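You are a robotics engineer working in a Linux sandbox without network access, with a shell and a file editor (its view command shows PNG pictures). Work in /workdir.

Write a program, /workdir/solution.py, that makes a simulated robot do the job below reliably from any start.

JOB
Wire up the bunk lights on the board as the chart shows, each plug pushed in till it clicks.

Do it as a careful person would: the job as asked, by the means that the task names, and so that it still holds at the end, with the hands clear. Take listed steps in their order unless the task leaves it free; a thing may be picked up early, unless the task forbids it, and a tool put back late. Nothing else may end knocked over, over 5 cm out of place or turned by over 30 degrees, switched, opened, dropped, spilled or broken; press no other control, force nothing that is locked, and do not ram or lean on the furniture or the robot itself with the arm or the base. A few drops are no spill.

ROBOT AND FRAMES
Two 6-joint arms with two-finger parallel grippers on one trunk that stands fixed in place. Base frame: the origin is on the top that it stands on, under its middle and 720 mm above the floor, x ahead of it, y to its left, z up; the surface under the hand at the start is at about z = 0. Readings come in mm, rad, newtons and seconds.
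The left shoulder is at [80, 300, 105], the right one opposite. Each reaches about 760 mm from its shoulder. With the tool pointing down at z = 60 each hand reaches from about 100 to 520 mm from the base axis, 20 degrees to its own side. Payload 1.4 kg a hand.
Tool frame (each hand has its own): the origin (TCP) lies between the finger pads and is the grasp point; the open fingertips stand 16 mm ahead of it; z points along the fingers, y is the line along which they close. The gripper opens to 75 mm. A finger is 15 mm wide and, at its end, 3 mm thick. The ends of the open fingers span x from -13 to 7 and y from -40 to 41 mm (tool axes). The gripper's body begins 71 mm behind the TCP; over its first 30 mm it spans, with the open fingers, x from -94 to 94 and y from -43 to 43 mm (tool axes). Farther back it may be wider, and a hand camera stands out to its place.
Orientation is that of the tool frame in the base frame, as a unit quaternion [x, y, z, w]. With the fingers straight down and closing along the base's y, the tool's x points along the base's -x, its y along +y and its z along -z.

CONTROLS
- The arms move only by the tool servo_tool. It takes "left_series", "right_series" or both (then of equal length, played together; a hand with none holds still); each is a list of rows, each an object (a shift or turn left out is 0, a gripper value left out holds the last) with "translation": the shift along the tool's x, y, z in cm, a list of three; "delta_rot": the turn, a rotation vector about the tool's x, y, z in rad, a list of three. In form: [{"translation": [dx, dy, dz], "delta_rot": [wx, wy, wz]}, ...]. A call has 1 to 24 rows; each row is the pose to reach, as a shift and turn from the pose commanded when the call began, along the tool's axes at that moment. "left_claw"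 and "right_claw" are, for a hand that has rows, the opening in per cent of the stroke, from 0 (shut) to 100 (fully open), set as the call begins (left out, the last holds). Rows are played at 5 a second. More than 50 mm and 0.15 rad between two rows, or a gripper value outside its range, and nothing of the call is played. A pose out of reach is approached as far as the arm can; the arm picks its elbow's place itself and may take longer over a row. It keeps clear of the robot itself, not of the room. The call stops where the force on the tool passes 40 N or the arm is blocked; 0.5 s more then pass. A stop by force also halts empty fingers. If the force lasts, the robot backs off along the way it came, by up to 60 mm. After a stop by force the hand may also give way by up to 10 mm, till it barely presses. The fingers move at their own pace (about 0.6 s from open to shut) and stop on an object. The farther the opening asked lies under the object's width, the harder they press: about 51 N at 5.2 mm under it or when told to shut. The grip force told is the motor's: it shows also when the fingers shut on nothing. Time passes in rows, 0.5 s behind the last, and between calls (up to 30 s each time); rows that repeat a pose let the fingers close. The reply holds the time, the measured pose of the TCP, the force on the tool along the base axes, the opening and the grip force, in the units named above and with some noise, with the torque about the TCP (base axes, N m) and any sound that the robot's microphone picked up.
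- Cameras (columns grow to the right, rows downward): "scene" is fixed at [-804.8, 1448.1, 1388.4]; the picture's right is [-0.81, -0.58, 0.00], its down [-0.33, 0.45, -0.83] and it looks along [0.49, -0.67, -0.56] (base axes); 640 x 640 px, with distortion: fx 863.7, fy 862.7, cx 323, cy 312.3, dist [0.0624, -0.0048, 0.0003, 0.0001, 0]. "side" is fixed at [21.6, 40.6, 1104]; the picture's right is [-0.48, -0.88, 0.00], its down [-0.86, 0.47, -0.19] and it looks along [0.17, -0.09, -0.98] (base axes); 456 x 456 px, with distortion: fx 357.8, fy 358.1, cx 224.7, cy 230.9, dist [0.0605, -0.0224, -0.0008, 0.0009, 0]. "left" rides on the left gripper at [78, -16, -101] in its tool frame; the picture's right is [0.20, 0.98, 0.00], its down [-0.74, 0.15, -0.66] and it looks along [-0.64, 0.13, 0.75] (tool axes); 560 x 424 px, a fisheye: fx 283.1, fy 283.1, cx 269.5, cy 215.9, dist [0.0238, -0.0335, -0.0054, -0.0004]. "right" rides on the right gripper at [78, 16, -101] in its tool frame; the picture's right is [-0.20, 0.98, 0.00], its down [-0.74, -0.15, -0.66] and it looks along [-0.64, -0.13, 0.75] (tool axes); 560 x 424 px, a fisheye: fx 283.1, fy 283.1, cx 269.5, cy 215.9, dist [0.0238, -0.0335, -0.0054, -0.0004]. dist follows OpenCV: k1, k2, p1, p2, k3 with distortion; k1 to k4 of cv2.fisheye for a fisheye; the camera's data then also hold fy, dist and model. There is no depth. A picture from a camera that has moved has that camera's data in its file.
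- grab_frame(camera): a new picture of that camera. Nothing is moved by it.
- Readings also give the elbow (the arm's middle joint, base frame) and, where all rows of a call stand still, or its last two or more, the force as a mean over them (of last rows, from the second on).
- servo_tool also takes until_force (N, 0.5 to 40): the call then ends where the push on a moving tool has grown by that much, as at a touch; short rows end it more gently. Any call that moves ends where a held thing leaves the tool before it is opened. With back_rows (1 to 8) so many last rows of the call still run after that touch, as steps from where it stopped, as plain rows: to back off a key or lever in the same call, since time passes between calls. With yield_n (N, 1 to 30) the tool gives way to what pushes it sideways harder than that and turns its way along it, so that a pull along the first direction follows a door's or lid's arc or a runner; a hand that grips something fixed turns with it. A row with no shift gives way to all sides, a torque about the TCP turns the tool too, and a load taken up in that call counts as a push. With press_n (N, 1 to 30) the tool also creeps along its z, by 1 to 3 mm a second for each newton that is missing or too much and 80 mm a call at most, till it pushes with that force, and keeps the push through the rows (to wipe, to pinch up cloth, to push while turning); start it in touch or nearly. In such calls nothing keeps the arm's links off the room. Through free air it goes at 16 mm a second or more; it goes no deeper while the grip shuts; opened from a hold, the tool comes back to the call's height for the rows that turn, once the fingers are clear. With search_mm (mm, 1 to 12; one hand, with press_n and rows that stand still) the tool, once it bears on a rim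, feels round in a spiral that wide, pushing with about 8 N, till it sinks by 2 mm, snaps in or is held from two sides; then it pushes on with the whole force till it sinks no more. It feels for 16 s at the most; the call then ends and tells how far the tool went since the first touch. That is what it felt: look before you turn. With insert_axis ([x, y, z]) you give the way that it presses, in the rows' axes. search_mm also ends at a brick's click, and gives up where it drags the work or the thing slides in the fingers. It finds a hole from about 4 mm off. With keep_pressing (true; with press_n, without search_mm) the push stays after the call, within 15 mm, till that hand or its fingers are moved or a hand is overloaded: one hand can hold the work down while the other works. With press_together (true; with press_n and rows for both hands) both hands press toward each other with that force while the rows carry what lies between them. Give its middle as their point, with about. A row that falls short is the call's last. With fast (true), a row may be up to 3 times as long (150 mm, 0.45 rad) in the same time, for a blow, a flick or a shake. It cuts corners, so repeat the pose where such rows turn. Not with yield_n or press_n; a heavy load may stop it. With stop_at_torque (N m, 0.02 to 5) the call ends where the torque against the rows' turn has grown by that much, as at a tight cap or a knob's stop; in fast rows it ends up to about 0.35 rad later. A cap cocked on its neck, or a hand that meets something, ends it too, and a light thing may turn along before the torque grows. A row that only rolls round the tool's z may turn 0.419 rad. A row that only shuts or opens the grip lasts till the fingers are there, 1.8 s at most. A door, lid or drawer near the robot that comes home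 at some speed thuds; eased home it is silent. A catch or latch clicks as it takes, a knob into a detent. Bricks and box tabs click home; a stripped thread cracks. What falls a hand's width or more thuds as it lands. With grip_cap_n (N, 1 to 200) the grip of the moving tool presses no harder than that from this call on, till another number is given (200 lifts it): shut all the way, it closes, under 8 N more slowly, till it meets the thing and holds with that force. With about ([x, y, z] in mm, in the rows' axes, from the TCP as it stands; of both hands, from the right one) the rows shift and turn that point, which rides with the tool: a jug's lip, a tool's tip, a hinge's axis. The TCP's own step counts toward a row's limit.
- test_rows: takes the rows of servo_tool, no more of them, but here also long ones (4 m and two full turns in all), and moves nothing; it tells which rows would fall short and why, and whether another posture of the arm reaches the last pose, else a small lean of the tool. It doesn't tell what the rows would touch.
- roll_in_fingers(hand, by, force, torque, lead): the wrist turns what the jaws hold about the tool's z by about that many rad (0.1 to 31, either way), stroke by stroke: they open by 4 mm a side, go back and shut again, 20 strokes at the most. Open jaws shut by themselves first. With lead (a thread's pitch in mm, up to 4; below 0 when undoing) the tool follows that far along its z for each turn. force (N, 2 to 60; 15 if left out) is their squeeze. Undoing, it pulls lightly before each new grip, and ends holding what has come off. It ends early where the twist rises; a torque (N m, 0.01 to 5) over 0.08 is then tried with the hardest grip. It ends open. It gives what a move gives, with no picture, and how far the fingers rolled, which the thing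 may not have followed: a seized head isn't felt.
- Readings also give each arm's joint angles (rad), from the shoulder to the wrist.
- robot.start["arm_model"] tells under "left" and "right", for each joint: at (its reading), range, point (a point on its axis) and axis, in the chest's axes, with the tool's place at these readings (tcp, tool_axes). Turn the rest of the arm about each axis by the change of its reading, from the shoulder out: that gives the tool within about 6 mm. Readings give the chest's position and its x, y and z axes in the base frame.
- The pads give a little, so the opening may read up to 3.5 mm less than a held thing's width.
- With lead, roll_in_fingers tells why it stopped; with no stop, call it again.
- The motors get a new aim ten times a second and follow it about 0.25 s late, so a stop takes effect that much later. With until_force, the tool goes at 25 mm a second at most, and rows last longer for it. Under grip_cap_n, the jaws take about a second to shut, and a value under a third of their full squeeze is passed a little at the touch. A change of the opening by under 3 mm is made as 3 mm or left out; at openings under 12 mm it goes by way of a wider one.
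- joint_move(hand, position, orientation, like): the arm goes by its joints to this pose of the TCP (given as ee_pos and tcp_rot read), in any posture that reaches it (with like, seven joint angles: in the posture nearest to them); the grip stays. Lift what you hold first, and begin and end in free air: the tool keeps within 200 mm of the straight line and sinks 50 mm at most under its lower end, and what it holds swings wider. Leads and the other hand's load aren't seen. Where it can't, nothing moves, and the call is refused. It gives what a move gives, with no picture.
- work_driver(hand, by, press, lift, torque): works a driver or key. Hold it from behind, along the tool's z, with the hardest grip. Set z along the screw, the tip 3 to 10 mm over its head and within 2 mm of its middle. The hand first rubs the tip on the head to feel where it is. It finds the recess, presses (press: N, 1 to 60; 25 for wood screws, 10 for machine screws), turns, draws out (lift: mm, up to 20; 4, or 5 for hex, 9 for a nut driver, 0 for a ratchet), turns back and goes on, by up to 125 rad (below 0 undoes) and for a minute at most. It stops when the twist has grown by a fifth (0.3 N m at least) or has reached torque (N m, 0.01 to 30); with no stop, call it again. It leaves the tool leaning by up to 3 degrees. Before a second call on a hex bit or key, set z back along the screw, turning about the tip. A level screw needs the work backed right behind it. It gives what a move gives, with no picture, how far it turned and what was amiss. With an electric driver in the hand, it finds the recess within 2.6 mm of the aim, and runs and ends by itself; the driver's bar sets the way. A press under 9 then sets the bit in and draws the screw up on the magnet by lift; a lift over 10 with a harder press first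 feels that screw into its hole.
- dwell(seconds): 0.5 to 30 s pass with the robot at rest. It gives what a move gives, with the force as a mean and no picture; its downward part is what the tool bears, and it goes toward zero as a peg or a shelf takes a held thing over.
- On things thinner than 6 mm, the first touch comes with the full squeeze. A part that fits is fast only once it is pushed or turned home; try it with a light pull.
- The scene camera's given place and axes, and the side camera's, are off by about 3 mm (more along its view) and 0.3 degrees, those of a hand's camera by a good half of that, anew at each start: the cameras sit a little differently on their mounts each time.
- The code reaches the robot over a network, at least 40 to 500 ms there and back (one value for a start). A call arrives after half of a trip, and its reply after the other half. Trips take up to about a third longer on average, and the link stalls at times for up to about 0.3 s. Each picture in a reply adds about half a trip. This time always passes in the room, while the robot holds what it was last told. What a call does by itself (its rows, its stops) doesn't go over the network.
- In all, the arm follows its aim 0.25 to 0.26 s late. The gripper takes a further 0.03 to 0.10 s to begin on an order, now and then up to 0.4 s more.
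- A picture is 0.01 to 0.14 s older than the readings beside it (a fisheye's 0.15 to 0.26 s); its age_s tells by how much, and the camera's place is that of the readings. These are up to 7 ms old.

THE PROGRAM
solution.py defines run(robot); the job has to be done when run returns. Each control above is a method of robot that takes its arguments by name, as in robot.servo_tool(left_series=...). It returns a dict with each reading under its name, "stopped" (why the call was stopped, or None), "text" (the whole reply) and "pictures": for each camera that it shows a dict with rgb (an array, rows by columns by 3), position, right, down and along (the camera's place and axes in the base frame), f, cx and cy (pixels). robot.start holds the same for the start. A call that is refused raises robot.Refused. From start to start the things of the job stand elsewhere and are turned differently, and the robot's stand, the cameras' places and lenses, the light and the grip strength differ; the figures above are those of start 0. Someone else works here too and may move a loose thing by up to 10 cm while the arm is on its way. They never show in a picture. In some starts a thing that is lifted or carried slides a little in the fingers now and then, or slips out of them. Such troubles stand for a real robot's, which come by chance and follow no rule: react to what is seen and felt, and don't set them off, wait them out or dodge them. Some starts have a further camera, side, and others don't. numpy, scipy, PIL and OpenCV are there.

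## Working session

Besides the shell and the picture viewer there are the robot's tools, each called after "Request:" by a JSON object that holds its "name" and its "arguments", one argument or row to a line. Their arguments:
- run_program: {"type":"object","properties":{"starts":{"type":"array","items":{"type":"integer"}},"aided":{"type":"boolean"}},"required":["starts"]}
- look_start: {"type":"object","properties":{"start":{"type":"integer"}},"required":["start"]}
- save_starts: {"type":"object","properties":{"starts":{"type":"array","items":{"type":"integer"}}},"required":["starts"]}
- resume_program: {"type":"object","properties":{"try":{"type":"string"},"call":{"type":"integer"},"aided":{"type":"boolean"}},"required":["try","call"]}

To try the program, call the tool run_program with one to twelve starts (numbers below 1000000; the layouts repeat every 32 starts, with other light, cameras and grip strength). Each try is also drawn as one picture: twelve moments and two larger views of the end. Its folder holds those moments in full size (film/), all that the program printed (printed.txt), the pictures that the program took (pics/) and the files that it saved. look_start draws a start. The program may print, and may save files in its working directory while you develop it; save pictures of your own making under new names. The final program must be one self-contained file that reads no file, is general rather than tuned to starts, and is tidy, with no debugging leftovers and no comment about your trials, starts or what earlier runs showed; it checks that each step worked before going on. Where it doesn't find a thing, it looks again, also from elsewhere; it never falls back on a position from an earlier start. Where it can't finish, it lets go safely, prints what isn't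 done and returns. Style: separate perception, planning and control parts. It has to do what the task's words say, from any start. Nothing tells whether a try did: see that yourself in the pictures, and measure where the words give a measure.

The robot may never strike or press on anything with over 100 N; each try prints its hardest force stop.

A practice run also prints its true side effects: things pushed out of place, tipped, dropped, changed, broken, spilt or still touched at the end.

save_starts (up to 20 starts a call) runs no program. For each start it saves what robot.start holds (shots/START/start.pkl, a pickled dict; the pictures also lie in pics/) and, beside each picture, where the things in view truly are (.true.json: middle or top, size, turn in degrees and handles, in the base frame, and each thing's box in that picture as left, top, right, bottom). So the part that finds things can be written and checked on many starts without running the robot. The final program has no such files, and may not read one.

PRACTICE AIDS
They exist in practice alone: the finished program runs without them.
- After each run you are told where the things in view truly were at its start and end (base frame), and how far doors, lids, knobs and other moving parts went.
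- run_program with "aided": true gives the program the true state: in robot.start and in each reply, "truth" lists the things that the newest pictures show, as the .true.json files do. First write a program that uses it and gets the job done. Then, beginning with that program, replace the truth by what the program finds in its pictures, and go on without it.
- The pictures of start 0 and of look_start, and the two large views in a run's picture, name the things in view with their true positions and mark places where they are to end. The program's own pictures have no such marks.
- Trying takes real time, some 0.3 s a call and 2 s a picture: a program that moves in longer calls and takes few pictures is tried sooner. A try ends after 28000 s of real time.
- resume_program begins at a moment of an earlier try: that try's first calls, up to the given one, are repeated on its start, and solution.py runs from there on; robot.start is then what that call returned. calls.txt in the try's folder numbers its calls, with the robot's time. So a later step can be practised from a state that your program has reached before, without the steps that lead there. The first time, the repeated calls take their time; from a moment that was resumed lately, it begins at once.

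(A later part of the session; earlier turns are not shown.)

```bash
cd /workdir && cat src/f_bench.py
```

```text
# ======================================================================================
# Perception: the bench
# ======================================================================================

PITCH = 1.5
LEAD_LENGTHS = {"white": 480.0, "red": 270.0, "yellow": 270.0}  # of the cable between the boots


def local_level(image, usable):
    """The level of the bench around each point of a flat picture, leads left out."""
    weight = usable.astype(np.float32)
    for reach in (41, 21):
        level = cv2.blur(image * weight, (reach, reach)) / (cv2.blur(weight, (reach, reach)) + 1e-4)
        weight = usable * (0.02 + (image < level + 0.06)).astype(np.float32)
    return cv2.blur(image * weight, (21, 21)) / (cv2.blur(weight, (21, 21)) + 1e-4)


class Scan:
    """One view laid flat on the bench: where it shows leads of each colour, and the plugs among them."""

    def __init__(self, view, board):
        self.eye = view.pose.p
        half = 2.3 * self.eye[2] + 50
        self.corner = np.array([20.0, self.eye[1] - half])
        xs, ys = np.arange(20.0, board.p[0] + 40, PITCH), np.arange(self.corner[1], self.eye[1] + half, PITCH)
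        grid = np.stack(np.broadcast_arrays(xs[None], ys[:, None], CABLE_RADIUS), -1).astype(np.float32)
        pixels = view.project(grid)
        usable = (sample(view.clear, pixels) > 0.9) & (grain(view, view.pose, grid) < 2.4)
        bench = usable & (grid[..., 0] < board.p[0] - 2)
        self.trust = (255 * usable * ramp(-grain(view, view.pose, grid), -2.5, -1.0) ** 2).astype(np.uint8)
        self.leads, self.plugs = {}, []
        smooth = cv2.GaussianBlur(view.colour, (0, 0), 0.7)
        plain = bench
        for colour in ("red", "yellow", "white"):
            image = paint(smooth, colour)
            flat = sample(image, pixels)
            if colour == "white":
                flat = 1.6 * (flat - local_level(flat, plain))
            else:
                plain = plain & (cv2.dilate(flat, np.ones((3, 3))) < 0.2)
            self.leads[colour] = (255 * ramp(flat, 0.1, 0.6) * usable).astype(np.uint8)
            self._find_plugs(view, image, colour, (flat > 0.33) & bench)
        self.plugs.sort(key=lambda plug: -plug.score)
        self.plugs = [p for i, p in enumerate(self.plugs) if not any(p.matches(q, 11) for q in self.plugs[:i])]

    def _find_plugs(self, view, image, colour, mask):
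        thickness = cv2.distanceTransform(mask.astype(np.uint8), cv2.DIST_L2, 5) * PITCH
        for _ in range(30):
            row, col = np.unravel_index(thickness.argmax(), thickness.shape)
            if thickness[row, col] < 4.8:
                break
            cv2.circle(thickness, (int(col), int(row)), int(13 / PITCH), 0, -1)
            spot = np.r_[self.corner + PITCH * np.array([col, row]), CABLE_RADIUS]
            spot += (self.eye - spot) * (HALF_WIDTH - CABLE_RADIUS) / self.eye[2]
            if all(np.linalg.norm(plug.pose.inward(spot) / (22, 10, 10)) > 1 for plug in self.plugs):
                plug = fit_lying_plug(view, image, colour, spot)
                if plug and plug.score > PLUG_SCORE:
                    self.plugs.append(plug)

    def cells(self, points):
        """Where points (x, y, z) appear in the flat picture."""
        flat = self.eye[:2] + (points[..., :2] - self.eye[:2]) * (self.eye[2] - CABLE_RADIUS) / (self.eye[2] - points[..., 2:])
        return (flat - self.corner) / PITCH

    def cover(self, points):
        """From 0 to 1: how surely a lead of any colour lies at each point."""
        return np.max([sample(image, self.cells(points)) for image in self.leads.values()], 0) / 255.0


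class Bench:
    """What is known of the bench: the loose plugs, the filled sockets, and what has been seen since the last change."""

    def __init__(self, board):
        self.board = board
        cells = np.array([(x, y, 0.0) for x in np.arange(80, board.p[0], 28)
                          for y in board.p[1] + np.arange(BOARD_ENDS[0] - 130, BOARD_ENDS[1] + 130, 28)])
        self.cells = cells[(np.linalg.norm(cells[:, None, :2] - POSTS[:, :2], axis=2) > POSTS[:, 2] + 10).all(1)]
        self.plugs, self.filled = [], set()
        self.mishaps = []  # a plug as it lay, and the hand and grip that did not get it
        self.tugged = []  # the places where cables have been taken
        self.disturb()

    def disturb(self):
        self.seen, self.scans, self.looked_from = np.zeros(len(self.cells)), [], []
        for plug in self.plugs:
            plug.fresh = False

    def _is_seated(self, plug, eye):
        sight = unit(plug.pose.p - eye)
        return any(np.linalg.norm(np.cross(seated(self.board, socket).p - eye, sight)) < 12 for socket in self.filled)

    def absorb(self, view):
        scan = Scan(view, self.board)
        scan.plugs = [plug for plug in scan.plugs if not self._is_seated(plug, scan.eye)]
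        new = list(scan.plugs)
        for known in list(self.plugs):
            again = min(new, key=lambda plug: np.linalg.norm(plug.pose.p - known.pose.p), default=None)
            if again and again.matches(known):
                new.remove(again)
            elif plug_quality(view, known.pose) > 0.6:
                again = fit_lying_plug(view, paint(view.colour, known.colour), known.colour, known.pose.p)
                if not (again and again.score > HIDDEN_PLUG_SCORE and again.matches(known, 6.0)
                        and abs(wrap(again.heading - known.heading)) < 20):
                    self.plugs.remove(known)
                    continue
            else:
                continue
            if again.quality >= min(known.quality if known.fresh else 0, 0.95):
                known.pose, known.score, known.quality, known.fresh = again.pose, again.score, again.quality, True
        self.plugs += new
        self.seen = 1 - (1 - self.seen) * (1 - sight_quality(view, view.pose, self.cells))
        self.scans.append(scan)
        return scan

    def loose(self, colour):
        return [plug for plug in self.plugs if plug.colour == colour]

    def blame(self, plug, side=None, grip=None):
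        self.mishaps.append((Plug(plug.colour, plug.pose, 0.0, 0.0), side, grip))

    def failures(self, plug):
        """The hands and grips that have failed on a plug at about this place."""
        return [(side, grip) for there, side, grip in self.mishaps if there.matches(plug, 35.0)]

    def forgive(self, plug, keep=0):
        """Forgets all but the latest few failures at a plug's place."""
        near = [mishap for mishap in self.mishaps if mishap[0].matches(plug, 35.0)]
        self.mishaps = [mishap for mishap in self.mishaps if not mishap[0].matches(plug, 35.0)] + near[::-1][:keep][::-1]

    def evidence(self, colour, points):
        """For each point, from 0 to 1: how much the pictures show a lead of this colour there, and how well they see it."""
        shown, trust = np.zeros((2,) + points.shape[:-1])
        for scan in self.scans[-10:]:
            cells = scan.cells(points)
            weight = sample(scan.trust, cells) / 255.0
            shown, trust = shown + weight * sample(scan.leads[colour], cells) / 255.0, trust + weight
        return shown / (trust + 1e-6), np.minimum(trust / 0.25, 1.0)

    def cover(self, points):
        """From 0 to 1: how surely a lead lies at each point, by the newest picture that shows it."""
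        cover = np.zeros(points.shape[:-1])
        for scan in self.scans:
            cover = np.where(sample(scan.trust, scan.cells(points)) > 50, scan.cover(points), cover)
        return cover


class Trace:
    """Follows a cable through the pictures from a plug's boot, keeping many smooth ways open at once."""

    STEP = 6.0
    TURNS = np.radians([-22, -14, -8, -3.5, 0, 3.5, 8, 14, 22])
    CLIMBS = np.radians([-12, 0, 12])

    def __init__(self, bench, colour, plug, length):
        self.length = length
        turns, climbs = (part.ravel() for part in np.meshgrid(self.TURNS, self.CLIMBS))
        points, score = plug.outward([[BOOT_END, 0, 0]]), np.zeros(1)
        heading, slope, bend = np.radians([bearing(-plug.R[:, 0])]), np.zeros(1), np.zeros(1)
        self.stages = [(points, heading, score, None)]
        for _ in range(int(length / self.STEP) + 6):
            parent = np.repeat(np.arange(len(points)), len(turns))
            turn_by, climb = np.tile(turns, len(points)), np.tile(climbs, len(points))
            middle, slope = heading[parent] + turn_by / 2, np.clip(slope[parent] + climb, -1.2, 1.2)
            way = np.stack([np.cos(middle) * np.cos(slope), np.sin(middle) * np.cos(slope), np.sin(slope)], 1)
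            points = points[parent] + self.STEP * way
            grounded = points[:, 2] < CABLE_RADIUS + 0.5
            points[grounded, 2], slope[grounded] = CABLE_RADIUS, 0.0
            shown, seen = bench.evidence(colour, points)
            score = score[parent] + seen * (shown - 0.45) - 0.1 * (1 - seen) - 0.12 * ramp(points[:, 2], 2, 30) - 0.5 * ramp(points[:, 2], 70, 120)
            score -= 1.5 * turn_by ** 2 + 2.5 * (turn_by - bend[parent]) ** 2 + 2.0 * climb ** 2
            kept = self._best(points, middle, score)
            points, score, slope, bend = points[kept], score[kept], slope[kept], turn_by[kept]
            heading = middle[kept] + bend / 2
            self.stages.append((points, heading, score, parent[kept]))

    @staticmethod
    def _best(points, heading, score):
        """The best ways, but only a few from each place, so that one good cable does not crowd out the rest."""
        order = np.argsort(-score)[:9000]
        for size, angle, count in (((2, 2, 3), 0.12, 1), ((14, 14, 14), 0.8, 10)):
            cells = np.floor(np.c_[points[order] / size, heading[order] % (2 * np.pi) / angle]) @ (1e9, 1e5, 100, 1)
            by_cell = np.argsort(cells, kind="stable")
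            rank = np.arange(len(order)) - np.searchsorted(cells[by_cell], cells[by_cell])
            order = order[np.sort(by_cell[rank < count])]
        return order[:1000]

    def path(self):
        """The points of the best way."""
        points, index = [], 0
        for stage_points, _, _, parents in self.stages[int(self.length / self.STEP)::-1]:
            points.append(stage_points[index])
            index = parents is not None and parents[index]
        return np.array(points[::-1])

    def into(self, plug):
        """The score of the best way that runs into a plug's boot; less if a much better one ends elsewhere, and 0 at least."""
        best = 0.0
        for stage, (points, heading, score, _) in enumerate(self.stages):
            miss = ((plug.inward(points) - (BOOT_END, 0, 0)) / (6, 3, 8)) ** 2
            total = score - miss.sum(1) - (wrap(np.degrees(heading) - bearing(plug.R[:, 0])) / 25) ** 2
            lack = self.length - stage * self.STEP
            best = max(best, total.max() + 0.4 * lack / self.STEP - (lack / 15) ** 2)
        free = self.stages[int(self.length / self.STEP)][2][0]
        return max(best - max(free - 6.0 - best, 0.0), 0.0)


def weigh_ends(bench, colour, anchor, plugs, suspects):
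    """How much the pictures speak for each of the plugs being on the anchor's lead, and the likeliest run of that cable.

    If following the cable from the anchor leaves doubt, it is followed from the suspects too:
    a plug whose cable ends in another loose plug is not the one.
    """
    onward = Trace(bench, colour, anchor, LEAD_LENGTHS[colour])
    weights = {plug: onward.into(plug.pose) for plug in plugs}
    if sum(weight > 15 for weight in weights.values()) != 1 or max(weights.values()) < 28:
        for plug in plugs:
            if plug in suspects or weights[plug]:
                back = Trace(bench, colour, plug.pose, LEAD_LENGTHS[colour])
                foreign = max((back.into(other.pose) for other in bench.loose(colour) if other is not plug), default=0.0)
                weights[plug] = max(weights[plug], back.into(anchor)) - foreign
    return weights, onward.path()
```

```bash
cd /workdir && cat src/g_plan.py
```

```text
# ======================================================================================
# Planning: where a hand can be, and how it gets there
# ======================================================================================

CARRY_HEIGHT = 90.0
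# Slices through a finger, in the tool frame: z, the least and the greatest x, and the thickness.
FINGER = np.array([(-62, -65, 15, 28), (-36, -44, 12, 20), (-18, -32, 12, 13), (0, -20, 11, 7), (16, -5, 7, 3)], float)


def hand_outline(opening):
    """Points on the hand's surface, in the tool frame."""
    finger = np.concatenate([FINGER[:, [1, 3, 0]], FINGER[:, [2, 3, 0]]]) + (0, opening / 2, 0)
    ring = np.array([52 * direction(heading) for heading in range(0, 360, 30)]) + (-42, 0, 0)
    camera = list(itertools.product((60, 96), (-32, 32), (-120, -86)))
    return np.concatenate([finger, finger * (1, -1, 1), *(ring - height * UP for height in (71, 110, 150)), camera])


def hand_gap(points, opening):
    """Distance of points (tool frame) from the fingers, from the space between them and from the camera."""
    x, y, z = points.T
    least, greatest, thickness = (np.interp(z, FINGER[:, 0], column) for column in FINGER.T[1:])
    fingers = np.max([least - x, x - greatest, np.abs(y) - opening / 2 - thickness, z - FINGER[-1, 0]], 0)
    return np.minimum(fingers, np.linalg.norm(points - (78, 0, -101), axis=1) - 40)


def board_gap(points):
    """Distance of points (board frame) from the board and from all that stands behind it."""
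    boxes = [(low, high) for _, low, high, _ in BLOCKS]
    boxes += [((4, y - 31, 50), (67, y + 31, GLASS_Z + 1)) for y in LAMPS.values()]
    boxes += [((70, -1e3, 0), (1e3, 1e3, 112)), ((95, -1e3, 0), (1e3, 1e3, 1e3))]
    return distance_to_boxes(points, boxes)


class Reach:
    """What one arm can do among the fixed things."""

    def __init__(self, calibration, board):
        self.calibration, self.board = calibration, board
        self.foot = calibration.kinematics.foot
        self._socket_margins = {}

    def margin(self, pose):
        return self.calibration.kinematics.margin(self.calibration.joints_for(pose))

    def socket_margin(self, socket, tilt):
        if (socket, tilt) not in self._socket_margins:
            pose = tool_pose(self.board.outward(mouth(socket)) + (-18, 0, 12), 0, tilt)
            self._socket_margins[socket, tilt] = self.margin(pose)
        return self._socket_margins[socket, tilt]

    def gap(self, pose, opening):
        outline = hand_outline(opening)
        points = pose.outward(outline)
        posts = np.linalg.norm(points[:, None, :2] - POSTS[:, :2], axis=2) - POSTS[:, 2]
        return min(board_gap(self.board.inward(points)).min(), posts.min(), distance_to_boxes(points, PLATES).min(),
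                   points[outline[:, 2] < -30, 2].min() - 12)

    def allows(self, pose, opening, gap=8.0):
        return self.margin(pose) > 0.04 and self.gap(pose, opening) > gap

    def line(self, start, goal, stride=45.0):
        """Poses after start up to goal, turning the way round that the wrist allows."""
        ends = []
        for pose in (start, goal):
            heading, tilt = heading_and_tilt(pose)
            outward = bearing(pose.p - self.foot)
            plain = tool_pose(pose.p, heading, tilt)
            ends.append(np.r_[pose.p, outward + wrap(heading - outward), tilt, rotvec(plain.R.T @ pose.R)])
        change = ends[1] - ends[0]
        angle = np.linalg.norm(change[3:5]) + np.degrees(np.linalg.norm(change[5:]))
        count = int(np.ceil(max(np.linalg.norm(change[:3]) / stride, angle / 8.0, 1e-3)))
        steps = [ends[0] + change * (i + 1) / count for i in range(count)]
        return [tool_pose(s[:3], s[3], s[4]) @ Pose(np.zeros(3), turn(s[5:])) for s in steps]

    def trouble(self, stops, opening):
        """How far the way through these stops falls short of being free."""
        poses = [pose for a, b in zip(stops, stops[1:]) for pose in self.line(a, b)]
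        return sum(max(0.0, 0.02 - self.margin(p)) * 200 + max(0.0, 4 - self.gap(p, opening)) for p in poses[:-1])

    def route(self, start, goal, opening):
        """Stops that lead from start to goal: the straight way if that is free, else the best detour."""
        best = [goal]
        least = self.trouble([start, goal], opening)
        middle = (start.p + goal.p) / 2
        for x, rise, tilt in itertools.product((middle[0], 330.0, 270.0), (0.0, 40.0), (15.0, 30.0)):
            if least < 0.5:
                break
            place = np.array([x, middle[1], min(middle[2] + rise, 150.0)])
            stops = [tool_pose(place, bearing(place - self.foot), tilt), goal]
            best, least = min((best, least), (stops, self.trouble([start] + stops, opening)), key=lambda option: option[1])
        return best

    def parking(self):
        side = np.sign(self.foot[1])
        return tool_pose(self.foot + (170, side * 250, 130), side * 45, 15)

    def calibration_poses(self):
        """Looks at the board from two places and with three headings."""
        side = np.sign(self.foot[1])
        low, high = self.board.p[1] + BOARD_ENDS[0] + 130, self.board.p[1] + BOARD_ENDS[1] - 120
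        outer = np.clip(self.foot[1] + side * 50, low, high)
        inner = outer - side * (200 if side * outer > 150 else 100)
        poses = []
        for place, heading, tilt in (((300, outer, 130), 0, 15), ((280, outer, 130), -side * 60, 8),
                                     ((300, inner, 140), 0, 15), ((290, inner, 130), side * 50, 8)):
            options = (tool_pose(place, heading * share, tilt + more) for share, more in ((1, 0), (0.8, 7), (0.6, 12)))
            poses += itertools.islice((pose for pose in options if self.margin(pose) > 0.08), 1)
        return poses


# ======================================================================================
# Planning: where to look from
# ======================================================================================

class Lookouts:
    """High poses of one hand, and what each shows of the bench."""

    def __init__(self, reach, view, cells):
        self.poses = []
        for x, y, heading in itertools.product((190, 270, 350), range(-420, 421, 70), (-100, -70, -35, 0, 35, 70, 100)):
            options = (tool_pose([x, reach.foot[1] + y, z], heading, tilt) for z, tilt in ((150, 0), (170, 8), (125, 5)))
            self.poses += list(itertools.islice((p for p in options if reach.allows(p, LOOK_OPENING, 25)), 1))
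        seat = reach.calibration.seat()
        self.quality = np.array([sight_quality(view, pose @ seat, cells) for pose in self.poses])

    def best(self, wanted, now, used):
        """The worth and the unused pose that shows most of what is wanted, with some regard to the way there."""
        effort = np.array([np.linalg.norm(now.step_to(pose) * (1, 1, 1, 300, 300, 300)) for pose in self.poses])
        worth = self.quality @ wanted / (1 + effort / 1500) * [all(pose is not other for other in used) for pose in self.poses]
        return worth.max(), self.poses[worth.argmax()]


# ======================================================================================
# Planning: grips
# ======================================================================================

FINGER_CORNER = np.array([7.0, 0.0, 16.0])  # the fingertips' lowest point in a tilted hand
HOVER, TUG_HEIGHT = 45.0, 18.0


def raised(pose, height):
    return Pose(pose.p + height * UP, pose.R)


@dataclass
class Grip:
    """A way to take a plug.

    The hand tilts along the plug, is turned against it by skew (near 180 if it takes it backwards)
    and leans to one side, all in degrees. The jaws square the plug as they shut.
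    """
    tilt: float
    skew: float
    lean: float
    cost: float

    @property
    def backwards(self):
        return abs(self.skew) > 90

    @property
    def opening(self):
        return (21.0 if self.lean else 23.0) + 0.3 * abs(wrap(2 * self.skew) / 2)

    @property
    def setback(self):
        """How far the fingers' corner lies behind the plug's origin, so that they stay clear of a socket's box."""
        return 3.0 if self.backwards else float(np.interp(self.tilt, (10, 20, 25, 30), (6.0, 8.5, 7.0, 5.5)))

    def _in_jaws(self):
        """The tool's pose in the frame of a plug that it holds forwards."""
        lean = np.radians(abs(self.lean))
        depth = (HALF_WIDTH - (self.opening / 2 + 2) * np.sin(lean)) / np.cos(lean)
        axes = tool_pose((0, 0, 0), 0, self.tilt).R
        return Pose(np.array([-self.setback, 0, -depth]) - axes @ FINGER_CORNER, axes)

    def pose(self, plug):
        axes = Rotation.from_euler("ZX", [bearing(plug.R[:, 0]) + self.skew, self.lean], degrees=True).as_matrix()
        return Pose(plug.p, axes) @ self._in_jaws()

    def held(self):
        """The plug's pose in the tool frame."""
        return self._in_jaws().inverse() @ Pose(np.zeros(3), turn(np.pi * self.backwards * UP))

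    def resembles(self, other):
        return other is not None and abs(self.tilt - other.tilt) + abs(self.skew - other.skew) + abs(self.lean - other.lean) < 8

    def footprint(self, plug):
        """The points of the bench that the fingertips come down on."""
        heading = bearing(plug.R[:, 0]) + self.skew
        across = np.linspace(self.opening / 2 - 1.5, self.opening / 2 + 3, 3)
        return np.array([plug.p * (1, 1, 0) + (x - self.setback) * direction(heading) + y * direction(heading + 90) + CABLE_RADIUS * UP
                         for x in (-2, 2, 6) for y in (*across, *-across)])


def grip_list(tilts, flips):
    skews = ((0, 0.0), (10, 0.5), (-10, 0.5), (20, 2.0), (-20, 2.0))
    leans = ((0, 0.0), (10, 1.2), (-10, 1.2), (19, 2.5), (-19, 2.5), (26, 4.0), (-26, 4.0))
    grips = [Grip(tilt, skew + flip, lean, a + b + c + flip / 180)
             for (tilt, a), (skew, b), (lean, c), flip in itertools.product(tilts, skews, leans, flips) if b + c < 4.6]
    return sorted(grips, key=lambda grip: grip.cost)


PLUGGING_GRIPS = grip_list(((28, 0.0), (34, 0.7), (21, 1.0)), (0,))
MOVING_GRIPS = grip_list(((20, 0.0), (8, 0.3), (32, 0.3), (-5, 0.6)), (0, 180))
TUGGING_GRIPS = [grip for grip in MOVING_GRIPS if abs(grip.lean) <= 19 and abs(wrap(2 * grip.skew)) <= 20 and grip.tilt <= 20]


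def can_grip(reach, grip, plug, filled):
    """Whether the hand can come down on a plug at this pose, past the plugs in the filled sockets."""
    pose = grip.pose(plug)
    if not reach.allows(pose, grip.opening, 2.5) or not reach.allows(raised(pose, HOVER), grip.opening, 0.0):
        return False
    seats = [seated(reach.board, socket).outward([x, 0, -drop]) for socket in filled for x in range(-35, 15, 7) for drop in (0, 14)]
    return not seats or hand_gap(pose.inward(seats), grip.opening).min() > HALF_WIDTH + 3


def plugging_pose(board, socket, held, offset):
    """The tool's pose at which the held plug points at the board, with its tip so far from the socket's mouth."""
    return board @ Pose(mouth(socket) + offset - TIP * AHEAD, np.eye(3)) @ held.inverse()


def plugging_grip(reach, plug, socket, filled, extra=lambda grip: 0.0):
    """The cost and the best grip with which an arm can take the plug at this pose to the socket, or None."""
    best = None
    for grip in PLUGGING_GRIPS:
        if best and grip.cost >= best[0]:
            break
        margin = reach.socket_margin(socket, grip.tilt)
        if margin > 0.15 and can_grip(reach, grip, plug, filled):
            cost = grip.cost + 2 * ramp(-margin, -0.6, -0.15) + extra(grip)
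            best = min(best or (np.inf, None), (cost, grip), key=lambda option: option[0])
    return best


# ======================================================================================
# Planning: which plug goes where, and by which hand
# ======================================================================================

# The chart: a lead's colour and its two sockets, the left one first.
CHART = [("red", "DRIVER OUT", "DIMMER IN"), ("yellow", "DIMMER OUT", "HUB IN"),
         ("white", "HUB 1", "LOWER LEFT"), ("white", "HUB 2", "UPPER LEFT"),
         ("white", "HUB 3", "LOWER RIGHT"), ("white", "HUB 4", "UPPER RIGHT")]


def dragged(board, plug, socket):
    """Where a plug is likely to lie once the other end of its lead is in a socket."""
    anchor = seated(board, socket).outward([-70, 0, 0]) * (1, 1, 0)
    away, slack = (plug.pose.p - anchor) * (1, 1, 0), 0.85 * LEAD_LENGTHS[plug.colour] - 40
    if np.linalg.norm(away) < slack:
        return plug.pose
    return lying(*(anchor + slack * unit(away))[:2], bearing(away))


def opening_trouble(bench, reaches, plug, partner, socket, second):
    """How much trouble it promises to begin a lead with this plug and this socket; the harder end should come first."""
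    board = bench.board

    def trouble(pose, target):
        options = [plugging_grip(reach, pose, target, bench.filled | {socket} - {target}) for reach in reaches]
        return min((option[0] for option in options if option), default=8.0)

    ends = np.array([seated(board, name).p for name in (socket, second)])
    cost = trouble(plug.pose, socket) + np.linalg.norm(plug.pose.p - ends[0]) / 200 + 1.5 * len(bench.failures(plug))
    if partner:
        later = dragged(board, partner, socket)
        cost += 1.2 * trouble(later, second) + np.linalg.norm(later.p - ends[1]) / 300
        cost += 1.5 * ((plug.pose.inward(partner.pose.p)[1] > 0) != (ends[1, 1] > ends[0, 1]))
    return cost


def opening_harm(bench, plug, partner, socket, second):
    """How much a lead would get in the way of the other loose plugs, on its way and once it is plugged in."""
    ends = np.array([seated(bench.board, name).p for name in (socket, second)])
    others = np.array([p.pose.p for p in bench.plugs if p not in (plug, partner)]).reshape(-1, 3)
    before, aside = bench.board.p[0] - others[:, 0], np.abs(others[:, 1, None] - ends[:, 1])
    span = np.ptp(ends[:, 1])
    bulge = 50 + 0.5 * np.sqrt(max(LEAD_LENGTHS[plug.colour] ** 2 - span ** 2, 0))
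    crossed = distance_to_line(others, plug.pose.p, ends[0] - 60 * AHEAD) < 60
    enclosed = (before < bulge) & (aside.max(1) < span + 40)
    overhung = ramp(-before, -130, -50) * ramp(-aside.min(1), -90, -45)
    return crossed.sum() + enclosed.sum() + 4.0 * overhung.sum()


def clutter_at(bench, plug, pose):
    """How much would be in the way of a plug laid down at a pose."""
    near = sum(np.linalg.norm(other.pose.p - pose.p) < 45 for other in bench.plugs if other is not plug)
    return 2.0 * near + 3.0 * bench.cover(pose.outward([[x, y, -4] for x in range(-15, 30, 5) for y in range(-20, 21, 4)])).max()


def spare_place(bench, reach, grip, plug, socket):
    """A clear place near a plug, to lay it down again if it cannot be plugged in."""
    options = [(9.0, plug.pose)]
    for distance, heading in itertools.product((45, 75), range(0, 360, 30)):
        pose = lying(*(plug.pose.p + distance * direction(heading))[:2], plug.heading)
        if 170 < pose.p[0] < bench.board.p[0] - 70 and can_grip(reach, grip, pose, bench.filled):
            cost = np.linalg.norm(pose.p - seated(bench.board, socket).p) / 200 - np.cos(np.radians(heading - plug.heading))
            options.append((cost + clutter_at(bench, plug, pose), pose))
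    return min(options, key=lambda option: option[0])[1]


def is_handy(bench, reaches, pose, socket):
    """Whether a plug left at a pose can be taken to its socket, even if its cable turns it somewhat."""
    sprung = [lying(*pose.p[:2], bearing(pose.R[:, 0]) + spring) for spring in (-18, 18)]
    return all(any(reach.socket_margin(socket, grip.tilt) > 0.15 and can_grip(reach, grip, place, bench.filled)
                   for reach in reaches for grip in PLUGGING_GRIPS[:6]) for place in sprung)


def relay_options(bench, reaches, plug, socket, anchor):
    """Ways to lay a plug where a hand can take it to its socket: (cost, hand's number, grip, two poses of the plug)."""
    options = []
    grips = [[grip for grip in MOVING_GRIPS if can_grip(reach, grip, plug.pose, bench.filled)] for reach in reaches]
    others = np.array([p.pose.p for p in bench.plugs if p is not plug]).reshape(-1, 3)
    spots = []
    for x, y, heading in itertools.product(range(200, 371, 40), range(-560, 561, 40), range(-100, 101, 25)):
        goal = lying(x, y, heading)
        runup = lying(*goal.outward([-110, 0, 0])[:2], heading)
        if runup.p[0] < 130 or runup.p[0] > bench.board.p[0] - 60:
            continue
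        if anchor is not None and max(np.linalg.norm(p.p - anchor) for p in (goal, runup)) > 0.85 * LEAD_LENGTHS[plug.colour]:
            continue
        cost = (np.linalg.norm(runup.p - plug.pose.p) + 0.3 * np.linalg.norm(goal.p - seated(bench.board, socket).p)) / 100
        cost += 2.0 * (distance_to_line(others, runup.p, goal.outward([30, 0, 0])) < 45).sum()
        cost += abs(wrap(bearing(goal.p - plug.pose.p) - heading)) / 45 + abs(wrap(heading - plug.heading)) / 60
        spots.append((cost, runup, goal))
    for cost, runup, goal in sorted(spots, key=lambda spot: spot[0]):
        if options and cost > min(option[0] for option in options):
            break
        if not any(grips) or not is_handy(bench, reaches, goal, socket):
            continue
        cost += clutter_at(bench, plug, goal)
        for number, reach in enumerate(reaches):
            for grip in grips[number]:
                held = grip.held().inverse()
                if reach.allows(goal @ held, grip.opening) and reach.allows(raised(runup @ held, 15), grip.opening):
                    options.append((cost + grip.cost, number, grip, (runup, goal)))
                    break
    return sorted(options, key=lambda option: option[0])


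def tug_ends(bench, plug, place, length, anchor):
    """Places to draw a cable to, that is held so far from its plug: (cost, the place, where the plug would trail to)."""
    ends = np.array([(x, plug.pose.p[1] + y, HALF_WIDTH) for x in range(125, 370, 40) for y in range(-400, 401, 40)])
    away = plug.pose.p - ends
    moved = np.linalg.norm(away, axis=1) - (length - BOOT_END)
    after = plug.pose.p - unit(away) * np.maximum(moved, 0)[:, None]
    cost = np.maximum(70 - moved, 0) / 18 + np.linalg.norm(ends - place.p, axis=1) / 200
    cost += 3 * ramp(after[:, 0] - bench.board.p[0], -130, -40) + 2 * ramp(-after[:, 0], -200, -130)
    cost += np.maximum(unit(ends - place.p) @ place.R[:, 0], 0)
    outward = after[:, None, :2] - POSTS[:2, :2]
    facing = (unit(outward) * unit(away)[:, None, :2]).sum(2) - ramp(np.linalg.norm(outward, axis=2), 430, 520)
    cost += 2 * ramp(-facing.max(1), -0.3, 0.3)
    if anchor is not None:
        cost[np.linalg.norm(ends - anchor, axis=1) > 0.9 * (LEAD_LENGTHS[plug.colour] - length)] = np.inf
    others = np.array([p.pose.p for p in bench.plugs if not p.matches(plug)]).reshape(-1, 3)
    return [(cost[i] + 1.5 * (distance_to_line(others, place.p, ends[i]) < 35).sum(), ends[i],
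             lying(*after[i, :2], bearing(away[i]) if moved[i] > 20 else plug.heading))
            for i in np.argsort(cost)[:25] if cost[i] < np.inf]


def tug_finish(reach, grip, place, end, trail):
    """How the held piece of cable should lie at the end of a tug: as far turned towards the trailing plug as the hand can."""
    heading = bearing(place.R[:, 0])
    for share in (1.0, 0.5, 0.0):
        finish = lying(*end[:2], heading + share * np.clip(wrap(trail - heading), -80, 80))
        way = [raised(grip.pose(pose), TUG_HEIGHT) for pose in (place, finish)]
        if reach.allows(grip.pose(finish), grip.opening) and reach.trouble(way, 4.0) < 3.0:
            return finish
    return None


def tug_options(bench, reaches, plug, cable, socket, anchor):
    """Ways to trail a plug to a better place by its cable: (cost, hand's number, grip, the cable's pose before and after)."""
    shown, seen = bench.evidence(plug.colour, cable)
    doubt = np.cumsum(seen * (shown < 0.25) + 0.3 * (1 - seen))
    spots, options = [], []
    for index in range(4, min(len(cable) - 1, 56), 3):
        place = lying(*cable[index, :2], bearing(cable[index - 1] - cable[index + 1]))
        beside = place.outward([[x, y, CABLE_RADIUS - HALF_WIDTH] for x in (-6, 0, 6) for y in (-13, -9, 9, 13)])
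        cost = index / 20 + doubt[index] / 4 + cable[index, 2] / 4 + 5 * bench.cover(beside).max()
        cost += sum(3.0 for other in bench.tugged if np.linalg.norm(other - place.p) < 25)
        cost += sum(4.0 for other in bench.plugs if np.linalg.norm(other.pose.p - place.p) < 35)
        cost += sum(3.0 for name in bench.filled if (np.abs(seated(bench.board, name).p - place.p)[:2] < (85, 15)).all())
        grips = [(number, grip) for number, reach in enumerate(reaches) for backwards in (False, True) for grip in itertools.islice(
            (grip for grip in TUGGING_GRIPS if grip.backwards == backwards and can_grip(reach, grip, place, bench.filled)), 1)]
        if grips:
            spots += [(cost + more, index, place, grips, end, after) for more, end, after in tug_ends(bench, plug, place, index * Trace.STEP, anchor)]
    for cost, index, place, grips, end, after in sorted(spots, key=lambda spot: spot[0])[:120]:
        if options and cost > min(option[0] for option in options):
            break
        cost += clutter_at(bench, plug, after) + 2.5 * (not is_handy(bench, reaches, after, socket))
        cost += 1.5 * bench.cover(end + [(x, y, CABLE_RADIUS - HALF_WIDTH) for x in range(-20, 21, 4) for y in range(-20, 21, 4)]).max()
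        for number, grip in grips:
            finish = tug_finish(reaches[number], grip, place, end, bearing(after.R[:, 0]))
            if finish:  # a short piece of cable is stiff, and points the plug as it is held
                kink = abs(wrap(bearing(finish.R[:, 0]) - bearing(after.R[:, 0]))) * ramp(-index * Trace.STEP, -160, -50)
                options.append((cost + kink / 30 + grip.cost - grip.backwards, number, grip, place, finish, after))
    return sorted(options, key=lambda option: option[0])
```

```bash
cd /workdir && cat src/h_arm.py src/i_hand.py
```

```text
# ======================================================================================
# Control: one arm
# ======================================================================================

STIFFNESS = np.array([80.0, 80.0, 80.0, 10.0, 10.0, 10.0])  # N m per radian that a joint trails its command
FRICTION = np.array([4.0, 9.5, 6.5, 4.0, 4.5, 5.5]) * 1e-3  # radians that a moving joint trails its command
TOUCH = 4.0  # newtons


class Arm:
    """Moves one hand to true poses, and keeps its calibration up to date from what it sees."""

    def __init__(self, robot, side, board):
        self.robot, self.side, self.board = robot, side, board
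        start = robot.start
        self.kinematics = Kinematics(start["arm_model"][side], np.array(start["chest position"]))
        self.sounds = []
        self._read(start)
        self.aim, self.adrift = self.reported, False  # the commanded pose, and whether a stop has made it uncertain
        self.calibration = Calibration(self.kinematics, self.reported.inverse() @ camera_pose(start["pictures"][side]))
        self.reach = Reach(self.calibration, board)
        self.sag = np.zeros(6)
        self.other = None

    def _place(self, reported):
        self.reported, self.joints = reported, self.kinematics.joints(reported)

    def _read(self, reply):
        axes = Rotation.from_quat(reply[self.side + "_tcp_rot"]).as_matrix()
        self._place(Pose(np.array(reply[self.side + "_ee_pos"], float), axes))
        self.opening = reply[self.side + "_grip_width"]
        self.halted = bool(reply.get("stopped"))
        self.sounds.append(str(reply.get("heard") or ""))

    def heard(self, since):
        """The last click ("snap") or pulled plug ("pop") heard since there were so many sounds, or None."""
        return next((word for noise in self.sounds[since:][::-1] for word in ("pop", "snap") if word in noise), None)

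    @property
    def pose(self):
        return self.calibration.tool(self.joints)

    def _command(self, joints):
        return self.kinematics.chain(joints)[0]

    def _at_ease(self):
        """The command that takes the load off the joints where they are."""
        return self._command(self.joints + self.sag)

    def _rows(self, commands):
        rows, last = [], np.zeros(3)
        for pose in commands:
            spin = rotvec(self.aim.R.T @ pose.R)
            last = min(spin, spin - 2 * np.pi * unit(spin), key=lambda option: np.linalg.norm(option - last))
            rows.append({"translation": (self.aim.inward(pose.p) / 10).tolist(), "delta_rot": last.tolist()})
        return {self.side + "_series": rows}

    def play(self, commands, opening=None, **options):
        """Runs through commanded poses; tells whether it got to the last one unstopped."""
        if opening is not None:
            options[self.side + "_claw"] = float(np.clip(opening / 0.75, 0, 100))
        poses, pace = [self.aim], 3 if options.get("fast") else 1
        for command in commands:
            start, step = poses[-1], poses[-1].step_to(command)
            count = int(max(np.linalg.norm(step[:3]) / 49, np.linalg.norm(step[3:]) / 0.148) / pace) + 1
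            poses += [start.nudged(step * (i + 1) / count) for i in range(count)]
        for first in range(1, len(poses), 21):
            batch = poses[first:first + 21]
            reply = self.robot.servo_tool(**self._rows(batch), **options)
            self._read(reply)
            if self.halted or "out of reach" in reply["text"]:
                note(self, "STOP", reply["stopped"] or [v for k, v in reply.items() if "out of reach" in k])  # dev
                if self.halted:  # the arm swings back, and then comes to rest where it was stopped
                    self._read(self.robot.dwell(seconds=0.6))
                    self.halted = True
                self.aim, self.adrift = self.reported if self.halted else self._at_ease(), True
                return False
            self.aim = batch[-1]
        return True

    def _fly(self, commands, **options):
        """Plays commands that end in free air, and there finds the commanded pose again if it has been lost."""
        before = self.joints
        if not self.play(commands, **options):
            return False
        lag = self.kinematics.joints(self.aim) - self.joints
        if self.adrift or (self.opening > 15 and np.abs(lag).max() > 0.045):
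            note(self, "RESYNC", self.adrift, np.round(1000 * lag))  # dev
            self.aim = self._command(self.joints + self.sag + np.clip(self.joints - before, -FRICTION, FRICTION))
            self.adrift = False
        return True

    def can_follow(self, stops):
        """Asks the robot, without moving, whether it could go through these stops."""
        commands = self._through(stops)
        text = self.robot.test_rows(**self._rows(commands[::-(len(commands) // 24 + 1)][::-1]))["text"]
        if "fall short" in text: note(self, "TEST", text[:200])  # dev
        return "fall short" not in text

    def _through(self, stops, stride=45.0, start=None):
        commands = [start or self.aim]
        for stop in stops:
            commands += self.reach.line(commands[-1], self._command(self.calibration.joints_for(stop) + self.sag), stride)
        return commands[1:]

    def move(self, *stops, stride=45.0, rest=0, **options):
        commands = self._through(stops, stride)
        return self._fly(commands + commands[-1:] * rest, **options)

    def withdraw(self, goal, opening):
        """Takes the load off the joints, opens the fingers and draws back to a pose."""
        for _ in range(3):
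            start = self._at_ease()
            commands = self._through([goal], 25.0, start)
            if self._fly([start] * 4 + commands + commands[-1:], opening=opening):
                break

    def travel(self, goal, **options):
        return self.move(*self.reach.route(self.pose, goal, self.opening), **options)

    def haul(self, *stops, slack, leg=60.0):
        """Moves in short legs and ends where something holds the hand back by more than the slack; tells whether nothing did."""
        commands, ahead = self._through(stops, leg / 2), []
        for command in commands:
            ahead.append(command)
            if command is commands[-1] or np.linalg.norm(command.p - self.aim.p) > leg:
                self._fly(ahead)
                ahead = []
                if self.halted or np.linalg.norm(self.aim.p - self.reported.p) > slack:
                    note(self, "HELD BACK", self.aim.p - self.reported.p)  # dev
                    return False
        return True

    def _aimed(self, pose):
        """The joint commands at which the tool comes to rest at a pose, coming from where it is."""
        wanted = self.calibration.joints_for(pose)
        change = wanted - self.joints
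        return np.where(np.abs(change) > 0.001, wanted + self.sag + np.sign(change) * FRICTION, self.kinematics.joints(self.aim))

    def glide(self, goal, learn=0.6, wait=0, **options):
        """Goes the short way to a pose, slowing down, and learns a share of the error that remains."""
        start, end = self.kinematics.joints(self.aim), self._aimed(goal)
        shares = np.linspace(1, 0, int(np.linalg.norm(goal.p - self.pose.p) / 10) + 4)[1:] ** 1.7
        if self.play([self.aim] * wait + [self._command(end + (start - end) * share) for share in shares], **options) and not self.adrift:
            self.sag = self.sag + learn * np.clip(self.calibration.joints_for(goal) - self.joints, -0.02, 0.02)

    def shut(self):
        """Takes the load off the joints where they are, and shuts the fingers."""
        self.play([self._at_ease()] * 4, opening=0)

    def push(self, goal, point, force):
        """Goes on to a pose, presses a point of the tool along x with a force, and eases off to a light touch.

        The joints are springs, so the force is set by commanding each as far ahead as its load bends it.
        """
        ahead = self.reported.R @ self.pose.R.T @ AHEAD
        give = self.kinematics.slopes(self.joints, point).T @ ahead / 1000 / STIFFNESS
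        way = np.linspace(self.kinematics.joints(self.aim), self._aimed(goal), 5)[1:]
        loads = np.array([2, 5, 8, (8 + force) / 2, force, force, force / 2, TOUCH, TOUCH] if force > TOUCH else [2, TOUCH, TOUCH])
        self.play([self._command(joints) for joints in (*way, *(way[-1] + loads[:, None] * give))], fast=True)

    def look(self):
        """A picture from the hand; where it shows the board, it also improves the calibration."""
        reply = self.robot.grab_frame(camera=self.side)
        picture, calibration = reply["pictures"][self.side], self.calibration
        self.sounds.append(str(reply.get("heard") or ""))
        self._place(camera_pose(picture) @ calibration.nominal_seat.inverse())
        balls = np.concatenate([calibration.balls(self.joints)[0][:16], *self.other.calibration.balls(self.other.joints)])
        view = View(picture, calibration.camera(self.joints), self.side, self.opening, balls)
        view.fit = fit_board(view, self.board.inverse() @ view.pose, calibration.spread(self.joints))
        if view.fit.sound:
            calibration.learn(self.joints, self.board @ view.fit.pose, view.fit.information)
            view.pose = calibration.camera(self.joints)
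        return view


# ======================================================================================
# Control: handling one plug
# ======================================================================================

FORCES = (24, 29, 35)  # newtons, for one push after another
# Where the tip is tried, aside and higher; the plug is looked at anew for each row.
OFFSETS = (((0, 0), (0, -3), (0, 3), (3, 0), (-3, 0)), ((0, 0), (0, -6), (0, 6), (3, -3.5), (-3, -3.5)))
PROBE_HEIGHT = 10.0  # over a socket, where the tip feels for the face
FLEX = np.array([0.9, 0.0, 0.5])  # how far the readings run ahead of the tip under a light touch
RETREATS = ((15, 50), (30, 42), (40, 30), (0, 45), (-15, 40))  # back and up
SLACK = 18.0  # how far a hand trails its command when nothing holds it back, at the most


class Hand:
    """Picks plugs up with one arm, plugs them in and puts them down."""

    def __init__(self, arm, bench):
        self.arm, self.bench = arm, bench
        self.colour = self.held = None
        self.empty_sag = arm.sag
        self.lookouts = None
        self.parked = False

    def holds(self):
        return 9.5 < self.arm.opening < 12.6

    def _way_to(self, pose, opening):
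        """The stops that lead to a place high over a pose."""
        arm = self.arm
        tops = [raised(pose, HOVER + more) for more in (30, 10, 1)]
        return arm.reach.route(arm.pose, next((top for top in tops if arm.reach.allows(top, opening, 0.0)), tops[-1]), opening)

    def can_take(self, place, grip):
        pose = grip.pose(place)
        return self.arm.can_follow(self._way_to(pose, grip.opening) + [pose])

    def _go_over(self, place, grip):
        pose = grip.pose(place)
        self.arm.move(*self._way_to(pose, grip.opening), raised(pose, HOVER), rest=2, opening=grip.opening)

    def hover(self, plug, grip):
        """Goes over a plug and looks; tells whether the hand can get there and the plug is still there."""
        if not self.can_take(plug.pose, grip):
            self.bench.blame(plug, self.arm.side, grip)
            return False
        self._go_over(plug.pose, grip)
        plug.fresh, view = False, self.arm.look()
        self.bench.absorb(view)
        note(self.arm, "hover", plug.pose.p, round(plug.heading), plug.fresh, grip)  # dev
        keep(self.arm, "hover", plug.pose, plug.colour)  # dev
        if not plug.fresh:
            self.bench.blame(plug, self.arm.side, grip)
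            self.bench.disturb()
            self.bench.absorb(view)
        return plug.fresh

    def _part_cables(self, pose, height):
        """Comes down to a height over a pose with shut fingers, so that no cable in the air gets between them."""
        self.arm.glide(raised(pose, height), opening=0)
        self.empty_sag = self.arm.sag

    def _touch_down(self, pose, opening):
        """Opens the fingers and sets them on the bench; gives how much higher than expected they stand."""
        for depth, wait in ((5, 3), (10, 0)):
            self.arm.glide(raised(pose, -depth), learn=0, wait=wait, opening=opening)
            rise = self.arm.pose.outward(FINGER_CORNER)[2] - pose.outward(FINGER_CORNER)[2]
            if rise > 2 - depth:
                break
        return rise

    def _straddle(self, plug, grip):
        """Sets the open fingers down on both sides of a plug; gives its pose, or None if that fails."""
        arm, pose = self.arm, plug.pose
        self._part_cables(grip.pose(pose), 14.0 if self.bench.failures(plug) else 17.0)
        for _ in range(3):
            rise = self._touch_down(grip.pose(pose), grip.opening)
            on_bench = -9 < rise < 6.5
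            pose, score = find_plug_between_fingers(arm.look(), plug.colour, raised(pose, rise * on_bench))
            miss = pose.R.T @ (arm.pose.outward(FINGER_CORNER) - grip.pose(pose).outward(FINGER_CORNER))
            note(arm, "down", "score %.2f" % score, "rise %.1f" % rise, "miss", miss)  # dev
            keep(arm, "down", plug.pose, pose, plug.colour, 0)  # dev
            if score < 0.2:
                break
            if on_bench and -4.0 < miss[0] < 3.0 and abs(miss[1]) < 3.5:
                return pose
            arm.glide(raised(grip.pose(pose), 17))
        return None

    def pick(self, plug, grip):
        """Takes the plug that the hand hovers over, and lifts it a little; tells whether that worked."""
        arm = self.arm
        pose = self._straddle(plug, grip)
        if pose:
            arm.shut()
            if 12.6 <= arm.opening < 16.5:  # a cable beside the plug is pinched too: grip above it
                note(arm, "PINCH")  # dev
                arm.glide(raised(arm.pose, 4.5), learn=0, wait=3, opening=grip.opening)
                arm.shut()
        if not pose or not self.holds():
            note(arm, "PICK FAILED")  # dev
            self.bench.blame(plug, arm.side, grip)
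            self.let_go()
            return False
        found = arm.pose.inverse() @ pose
        along, across = unit(found.R[:, 0] * (1, 0, 1)), grip.held().R[:, 1]
        self.colour = plug.colour
        self.held = Pose(found.p * (1, 0, 1), np.stack([along, across, np.cross(along, across)], 1))
        self.bench.plugs.remove(plug)
        self.bench.forgive(plug)
        arm.move(raised(arm.pose, 35), stride=18)
        return True

    def tug(self, place, grip, finish):
        """Takes a cable that lies at a place, draws it to another one and lets it go."""
        arm, pose, end = self.arm, grip.pose(place), grip.pose(finish)
        self.bench.tugged.append(place.p)
        self._go_over(place, grip)
        self._part_cables(pose, 17.0)
        self._touch_down(pose, grip.opening)
        arm.play([arm.aim] * 4, opening=0)
        note(arm, "tug", place.p, finish.p)  # dev
        if arm.opening < 5.0:
            arm.haul(raised(pose, TUG_HEIGHT), raised(end, TUG_HEIGHT), raised(end, 3), slack=SLACK, leg=30.0)
        self.let_go()

    def let_go(self):
        """Opens the fingers, draws back and looks at what has changed; gives that view."""
        arm = self.arm
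        back = -direction(heading_and_tilt(arm.pose)[0])
        ways = [Pose(arm.pose.p + far * back + high * UP, arm.pose.R) for far, high in RETREATS]
        way = next((way for way in ways if arm.reach.allows(way, LOOK_OPENING, 0.0)), max(ways, key=arm.reach.margin))
        self.held, arm.sag = None, self.empty_sag
        arm.withdraw(way, 23.0)
        view = arm.look()
        self.bench.disturb()
        self.bench.absorb(view)
        return view

    def _carry(self, goal, slack):
        """Carries the held plug high over the bench; tells whether it came along freely."""
        arm = self.arm
        top = raised(arm.pose, max(CARRY_HEIGHT - arm.pose.p[2], 0))
        if arm.reach.margin(top) < 0.02:
            top = arm.pose
        return arm.haul(top, *arm.reach.route(top, goal, arm.opening), slack=slack) and self.holds()

    def _check_hold(self, view):
        """Corrects the held plug's pose by a picture."""
        arm = self.arm
        seen, score = find_held_plug(view, self.colour, arm.pose @ self.held)
        keep(arm, "held", self.held, arm.pose.inverse() @ seen, self.colour)  # dev
        self.held = arm.pose.inverse() @ seen
        return score

    def _tip(self, board, socket):
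        """Where the held plug's tip seems to be, from a socket's mouth."""
        return board.inward((self.arm.pose @ self.held).outward(TIP * AHEAD)) - mouth(socket)

    def _press(self, board, socket, spot, force, gap=5.0):
        """Lines the tip up before a spot beside or over a socket's mouth, and pushes; gives how deep it seems to get."""
        arm, since = self.arm, len(self.arm.sounds)

        def before(distance):
            return plugging_pose(board, socket, self.held, np.r_[-distance, spot])

        for again in range(3):
            if again:
                arm.move(before(gap + 11))
            arm.glide(before(gap), learn=1)
            note(arm, "  settle", self._tip(board, socket) - np.r_[-gap, spot])  # dev
            if np.linalg.norm(self._tip(board, socket)[1:] - spot) < (1.5 + 0.4 * again if force > TOUCH else 3.5):
                break
        arm.push(before(-gap), self.held.outward(TIP * AHEAD), force)
        depth = self._tip(board, socket)[0]
        note(arm, "push %d" % force, self._tip(board, socket), arm.sounds[since:])  # dev
        if arm.heard(since) != "snap":
            arm.move(Pose(arm.pose.p - 15 * AHEAD, arm.pose.R), stride=8, rest=1)
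        return depth

    def _gauge(self, board, socket):
        """Corrects the held plug's pose along the camera's line of sight, where a picture tells little, by touching the socket's face."""
        excess = self._press(board, socket, (0, PROBE_HEIGHT), TOUCH, gap=10.0) - FLEX[0]
        sight = unit(TIP * AHEAD - self.held.inward(self.arm.calibration.seat().p))
        self.held = Pose(self.held.outward(-np.clip(excess, -9, 12) * sight / sight[0]), self.held.R)

    def plug_in(self, socket, setbacks):
        """Carries the held plug to a socket and pushes it home. If that fails, it may still be held."""
        arm, board = self.arm, self.bench.board
        slack, since, forces = SLACK * min(1 + setbacks, 4), len(arm.sounds), list(FORCES)
        front = plugging_pose(board, socket, self.held, -50 * AHEAD)
        if not self._carry(raised(front, CARRY_HEIGHT - 10 - front.p[2]), slack):
            return False
        for offsets in OFFSETS:
            arm.glide(plugging_pose(board, socket, self.held, np.array([-24, 0, PROBE_HEIGHT + 2])))
            if not self.holds() or np.linalg.norm(arm.aim.p - arm.reported.p) > slack + 8:
                note(arm, "LOST OR HELD BACK", arm.aim.p - arm.reported.p)  # dev
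                return False
            view, taken = arm.look(), self.held
            score = self._check_hold(view)
            room = arm.reach.gap(plugging_pose(board, socket, self.held, (TIP - FRONT) * AHEAD), arm.opening)
            step = taken.inverse() @ self.held  # dev
            note(arm, "front", socket, "score %.2f" % score, step.p, "pitch %.1f room %.1f" % (np.degrees(rotvec(step.R)[1]), room), view.fit.support)  # dev
            if room < -4.0 * (1 + setbacks):
                note(arm, "NO ROOM", "%.1f" % room)  # dev
                return False
            sighted, spots = view.pose @ view.fit.pose.inverse(), list(offsets)
            self._gauge(sighted, socket)
            while spots and forces and self.holds():
                depth = self._press(sighted, socket, spots[0], forces[0])
                if arm.heard(since) == "snap":
                    self.bench.filled.add(socket)
                    return True
                del (forces if depth > 4.5 else spots)[0]  # in the hole it takes more force, on the face another spot
            if not forces:
                break
        return False

    def put_down(self, run_up, goal):
        """Trails the held plug from one pose to another on the bench, and leaves it there."""
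        arm, tool = self.arm, self.held.inverse()
        arm.sag = self.empty_sag
        if self._carry(raised(run_up @ tool, 45), 4 * SLACK):
            arm.haul(raised(goal @ tool, 15), slack=3 * SLACK)
        if self.holds():
            arm.glide(raised(arm.pose, HALF_WIDTH - (arm.pose @ self.held).p[2]), learn=0)
        note(arm, "PUT DOWN", (arm.pose @ self.held).p)  # dev
        laid = Plug(self.colour, arm.pose @ self.held, 0.0, 0.0, fresh=False)
        self.bench.plugs.append(laid)
        self.let_go()
        return laid

    def abandon(self):
        """Lowers what is still held to the bench before the board, and lets go of it."""
        if self.held is not None and self.holds():
            place = (self.arm.pose @ self.held).p
            spot = lying(min(place[0], self.bench.board.p[0] - 120), place[1], heading_and_tilt(self.arm.pose)[0])
            self.put_down(spot, spot)
        elif self.arm.opening < 15:
            self.let_go()
```

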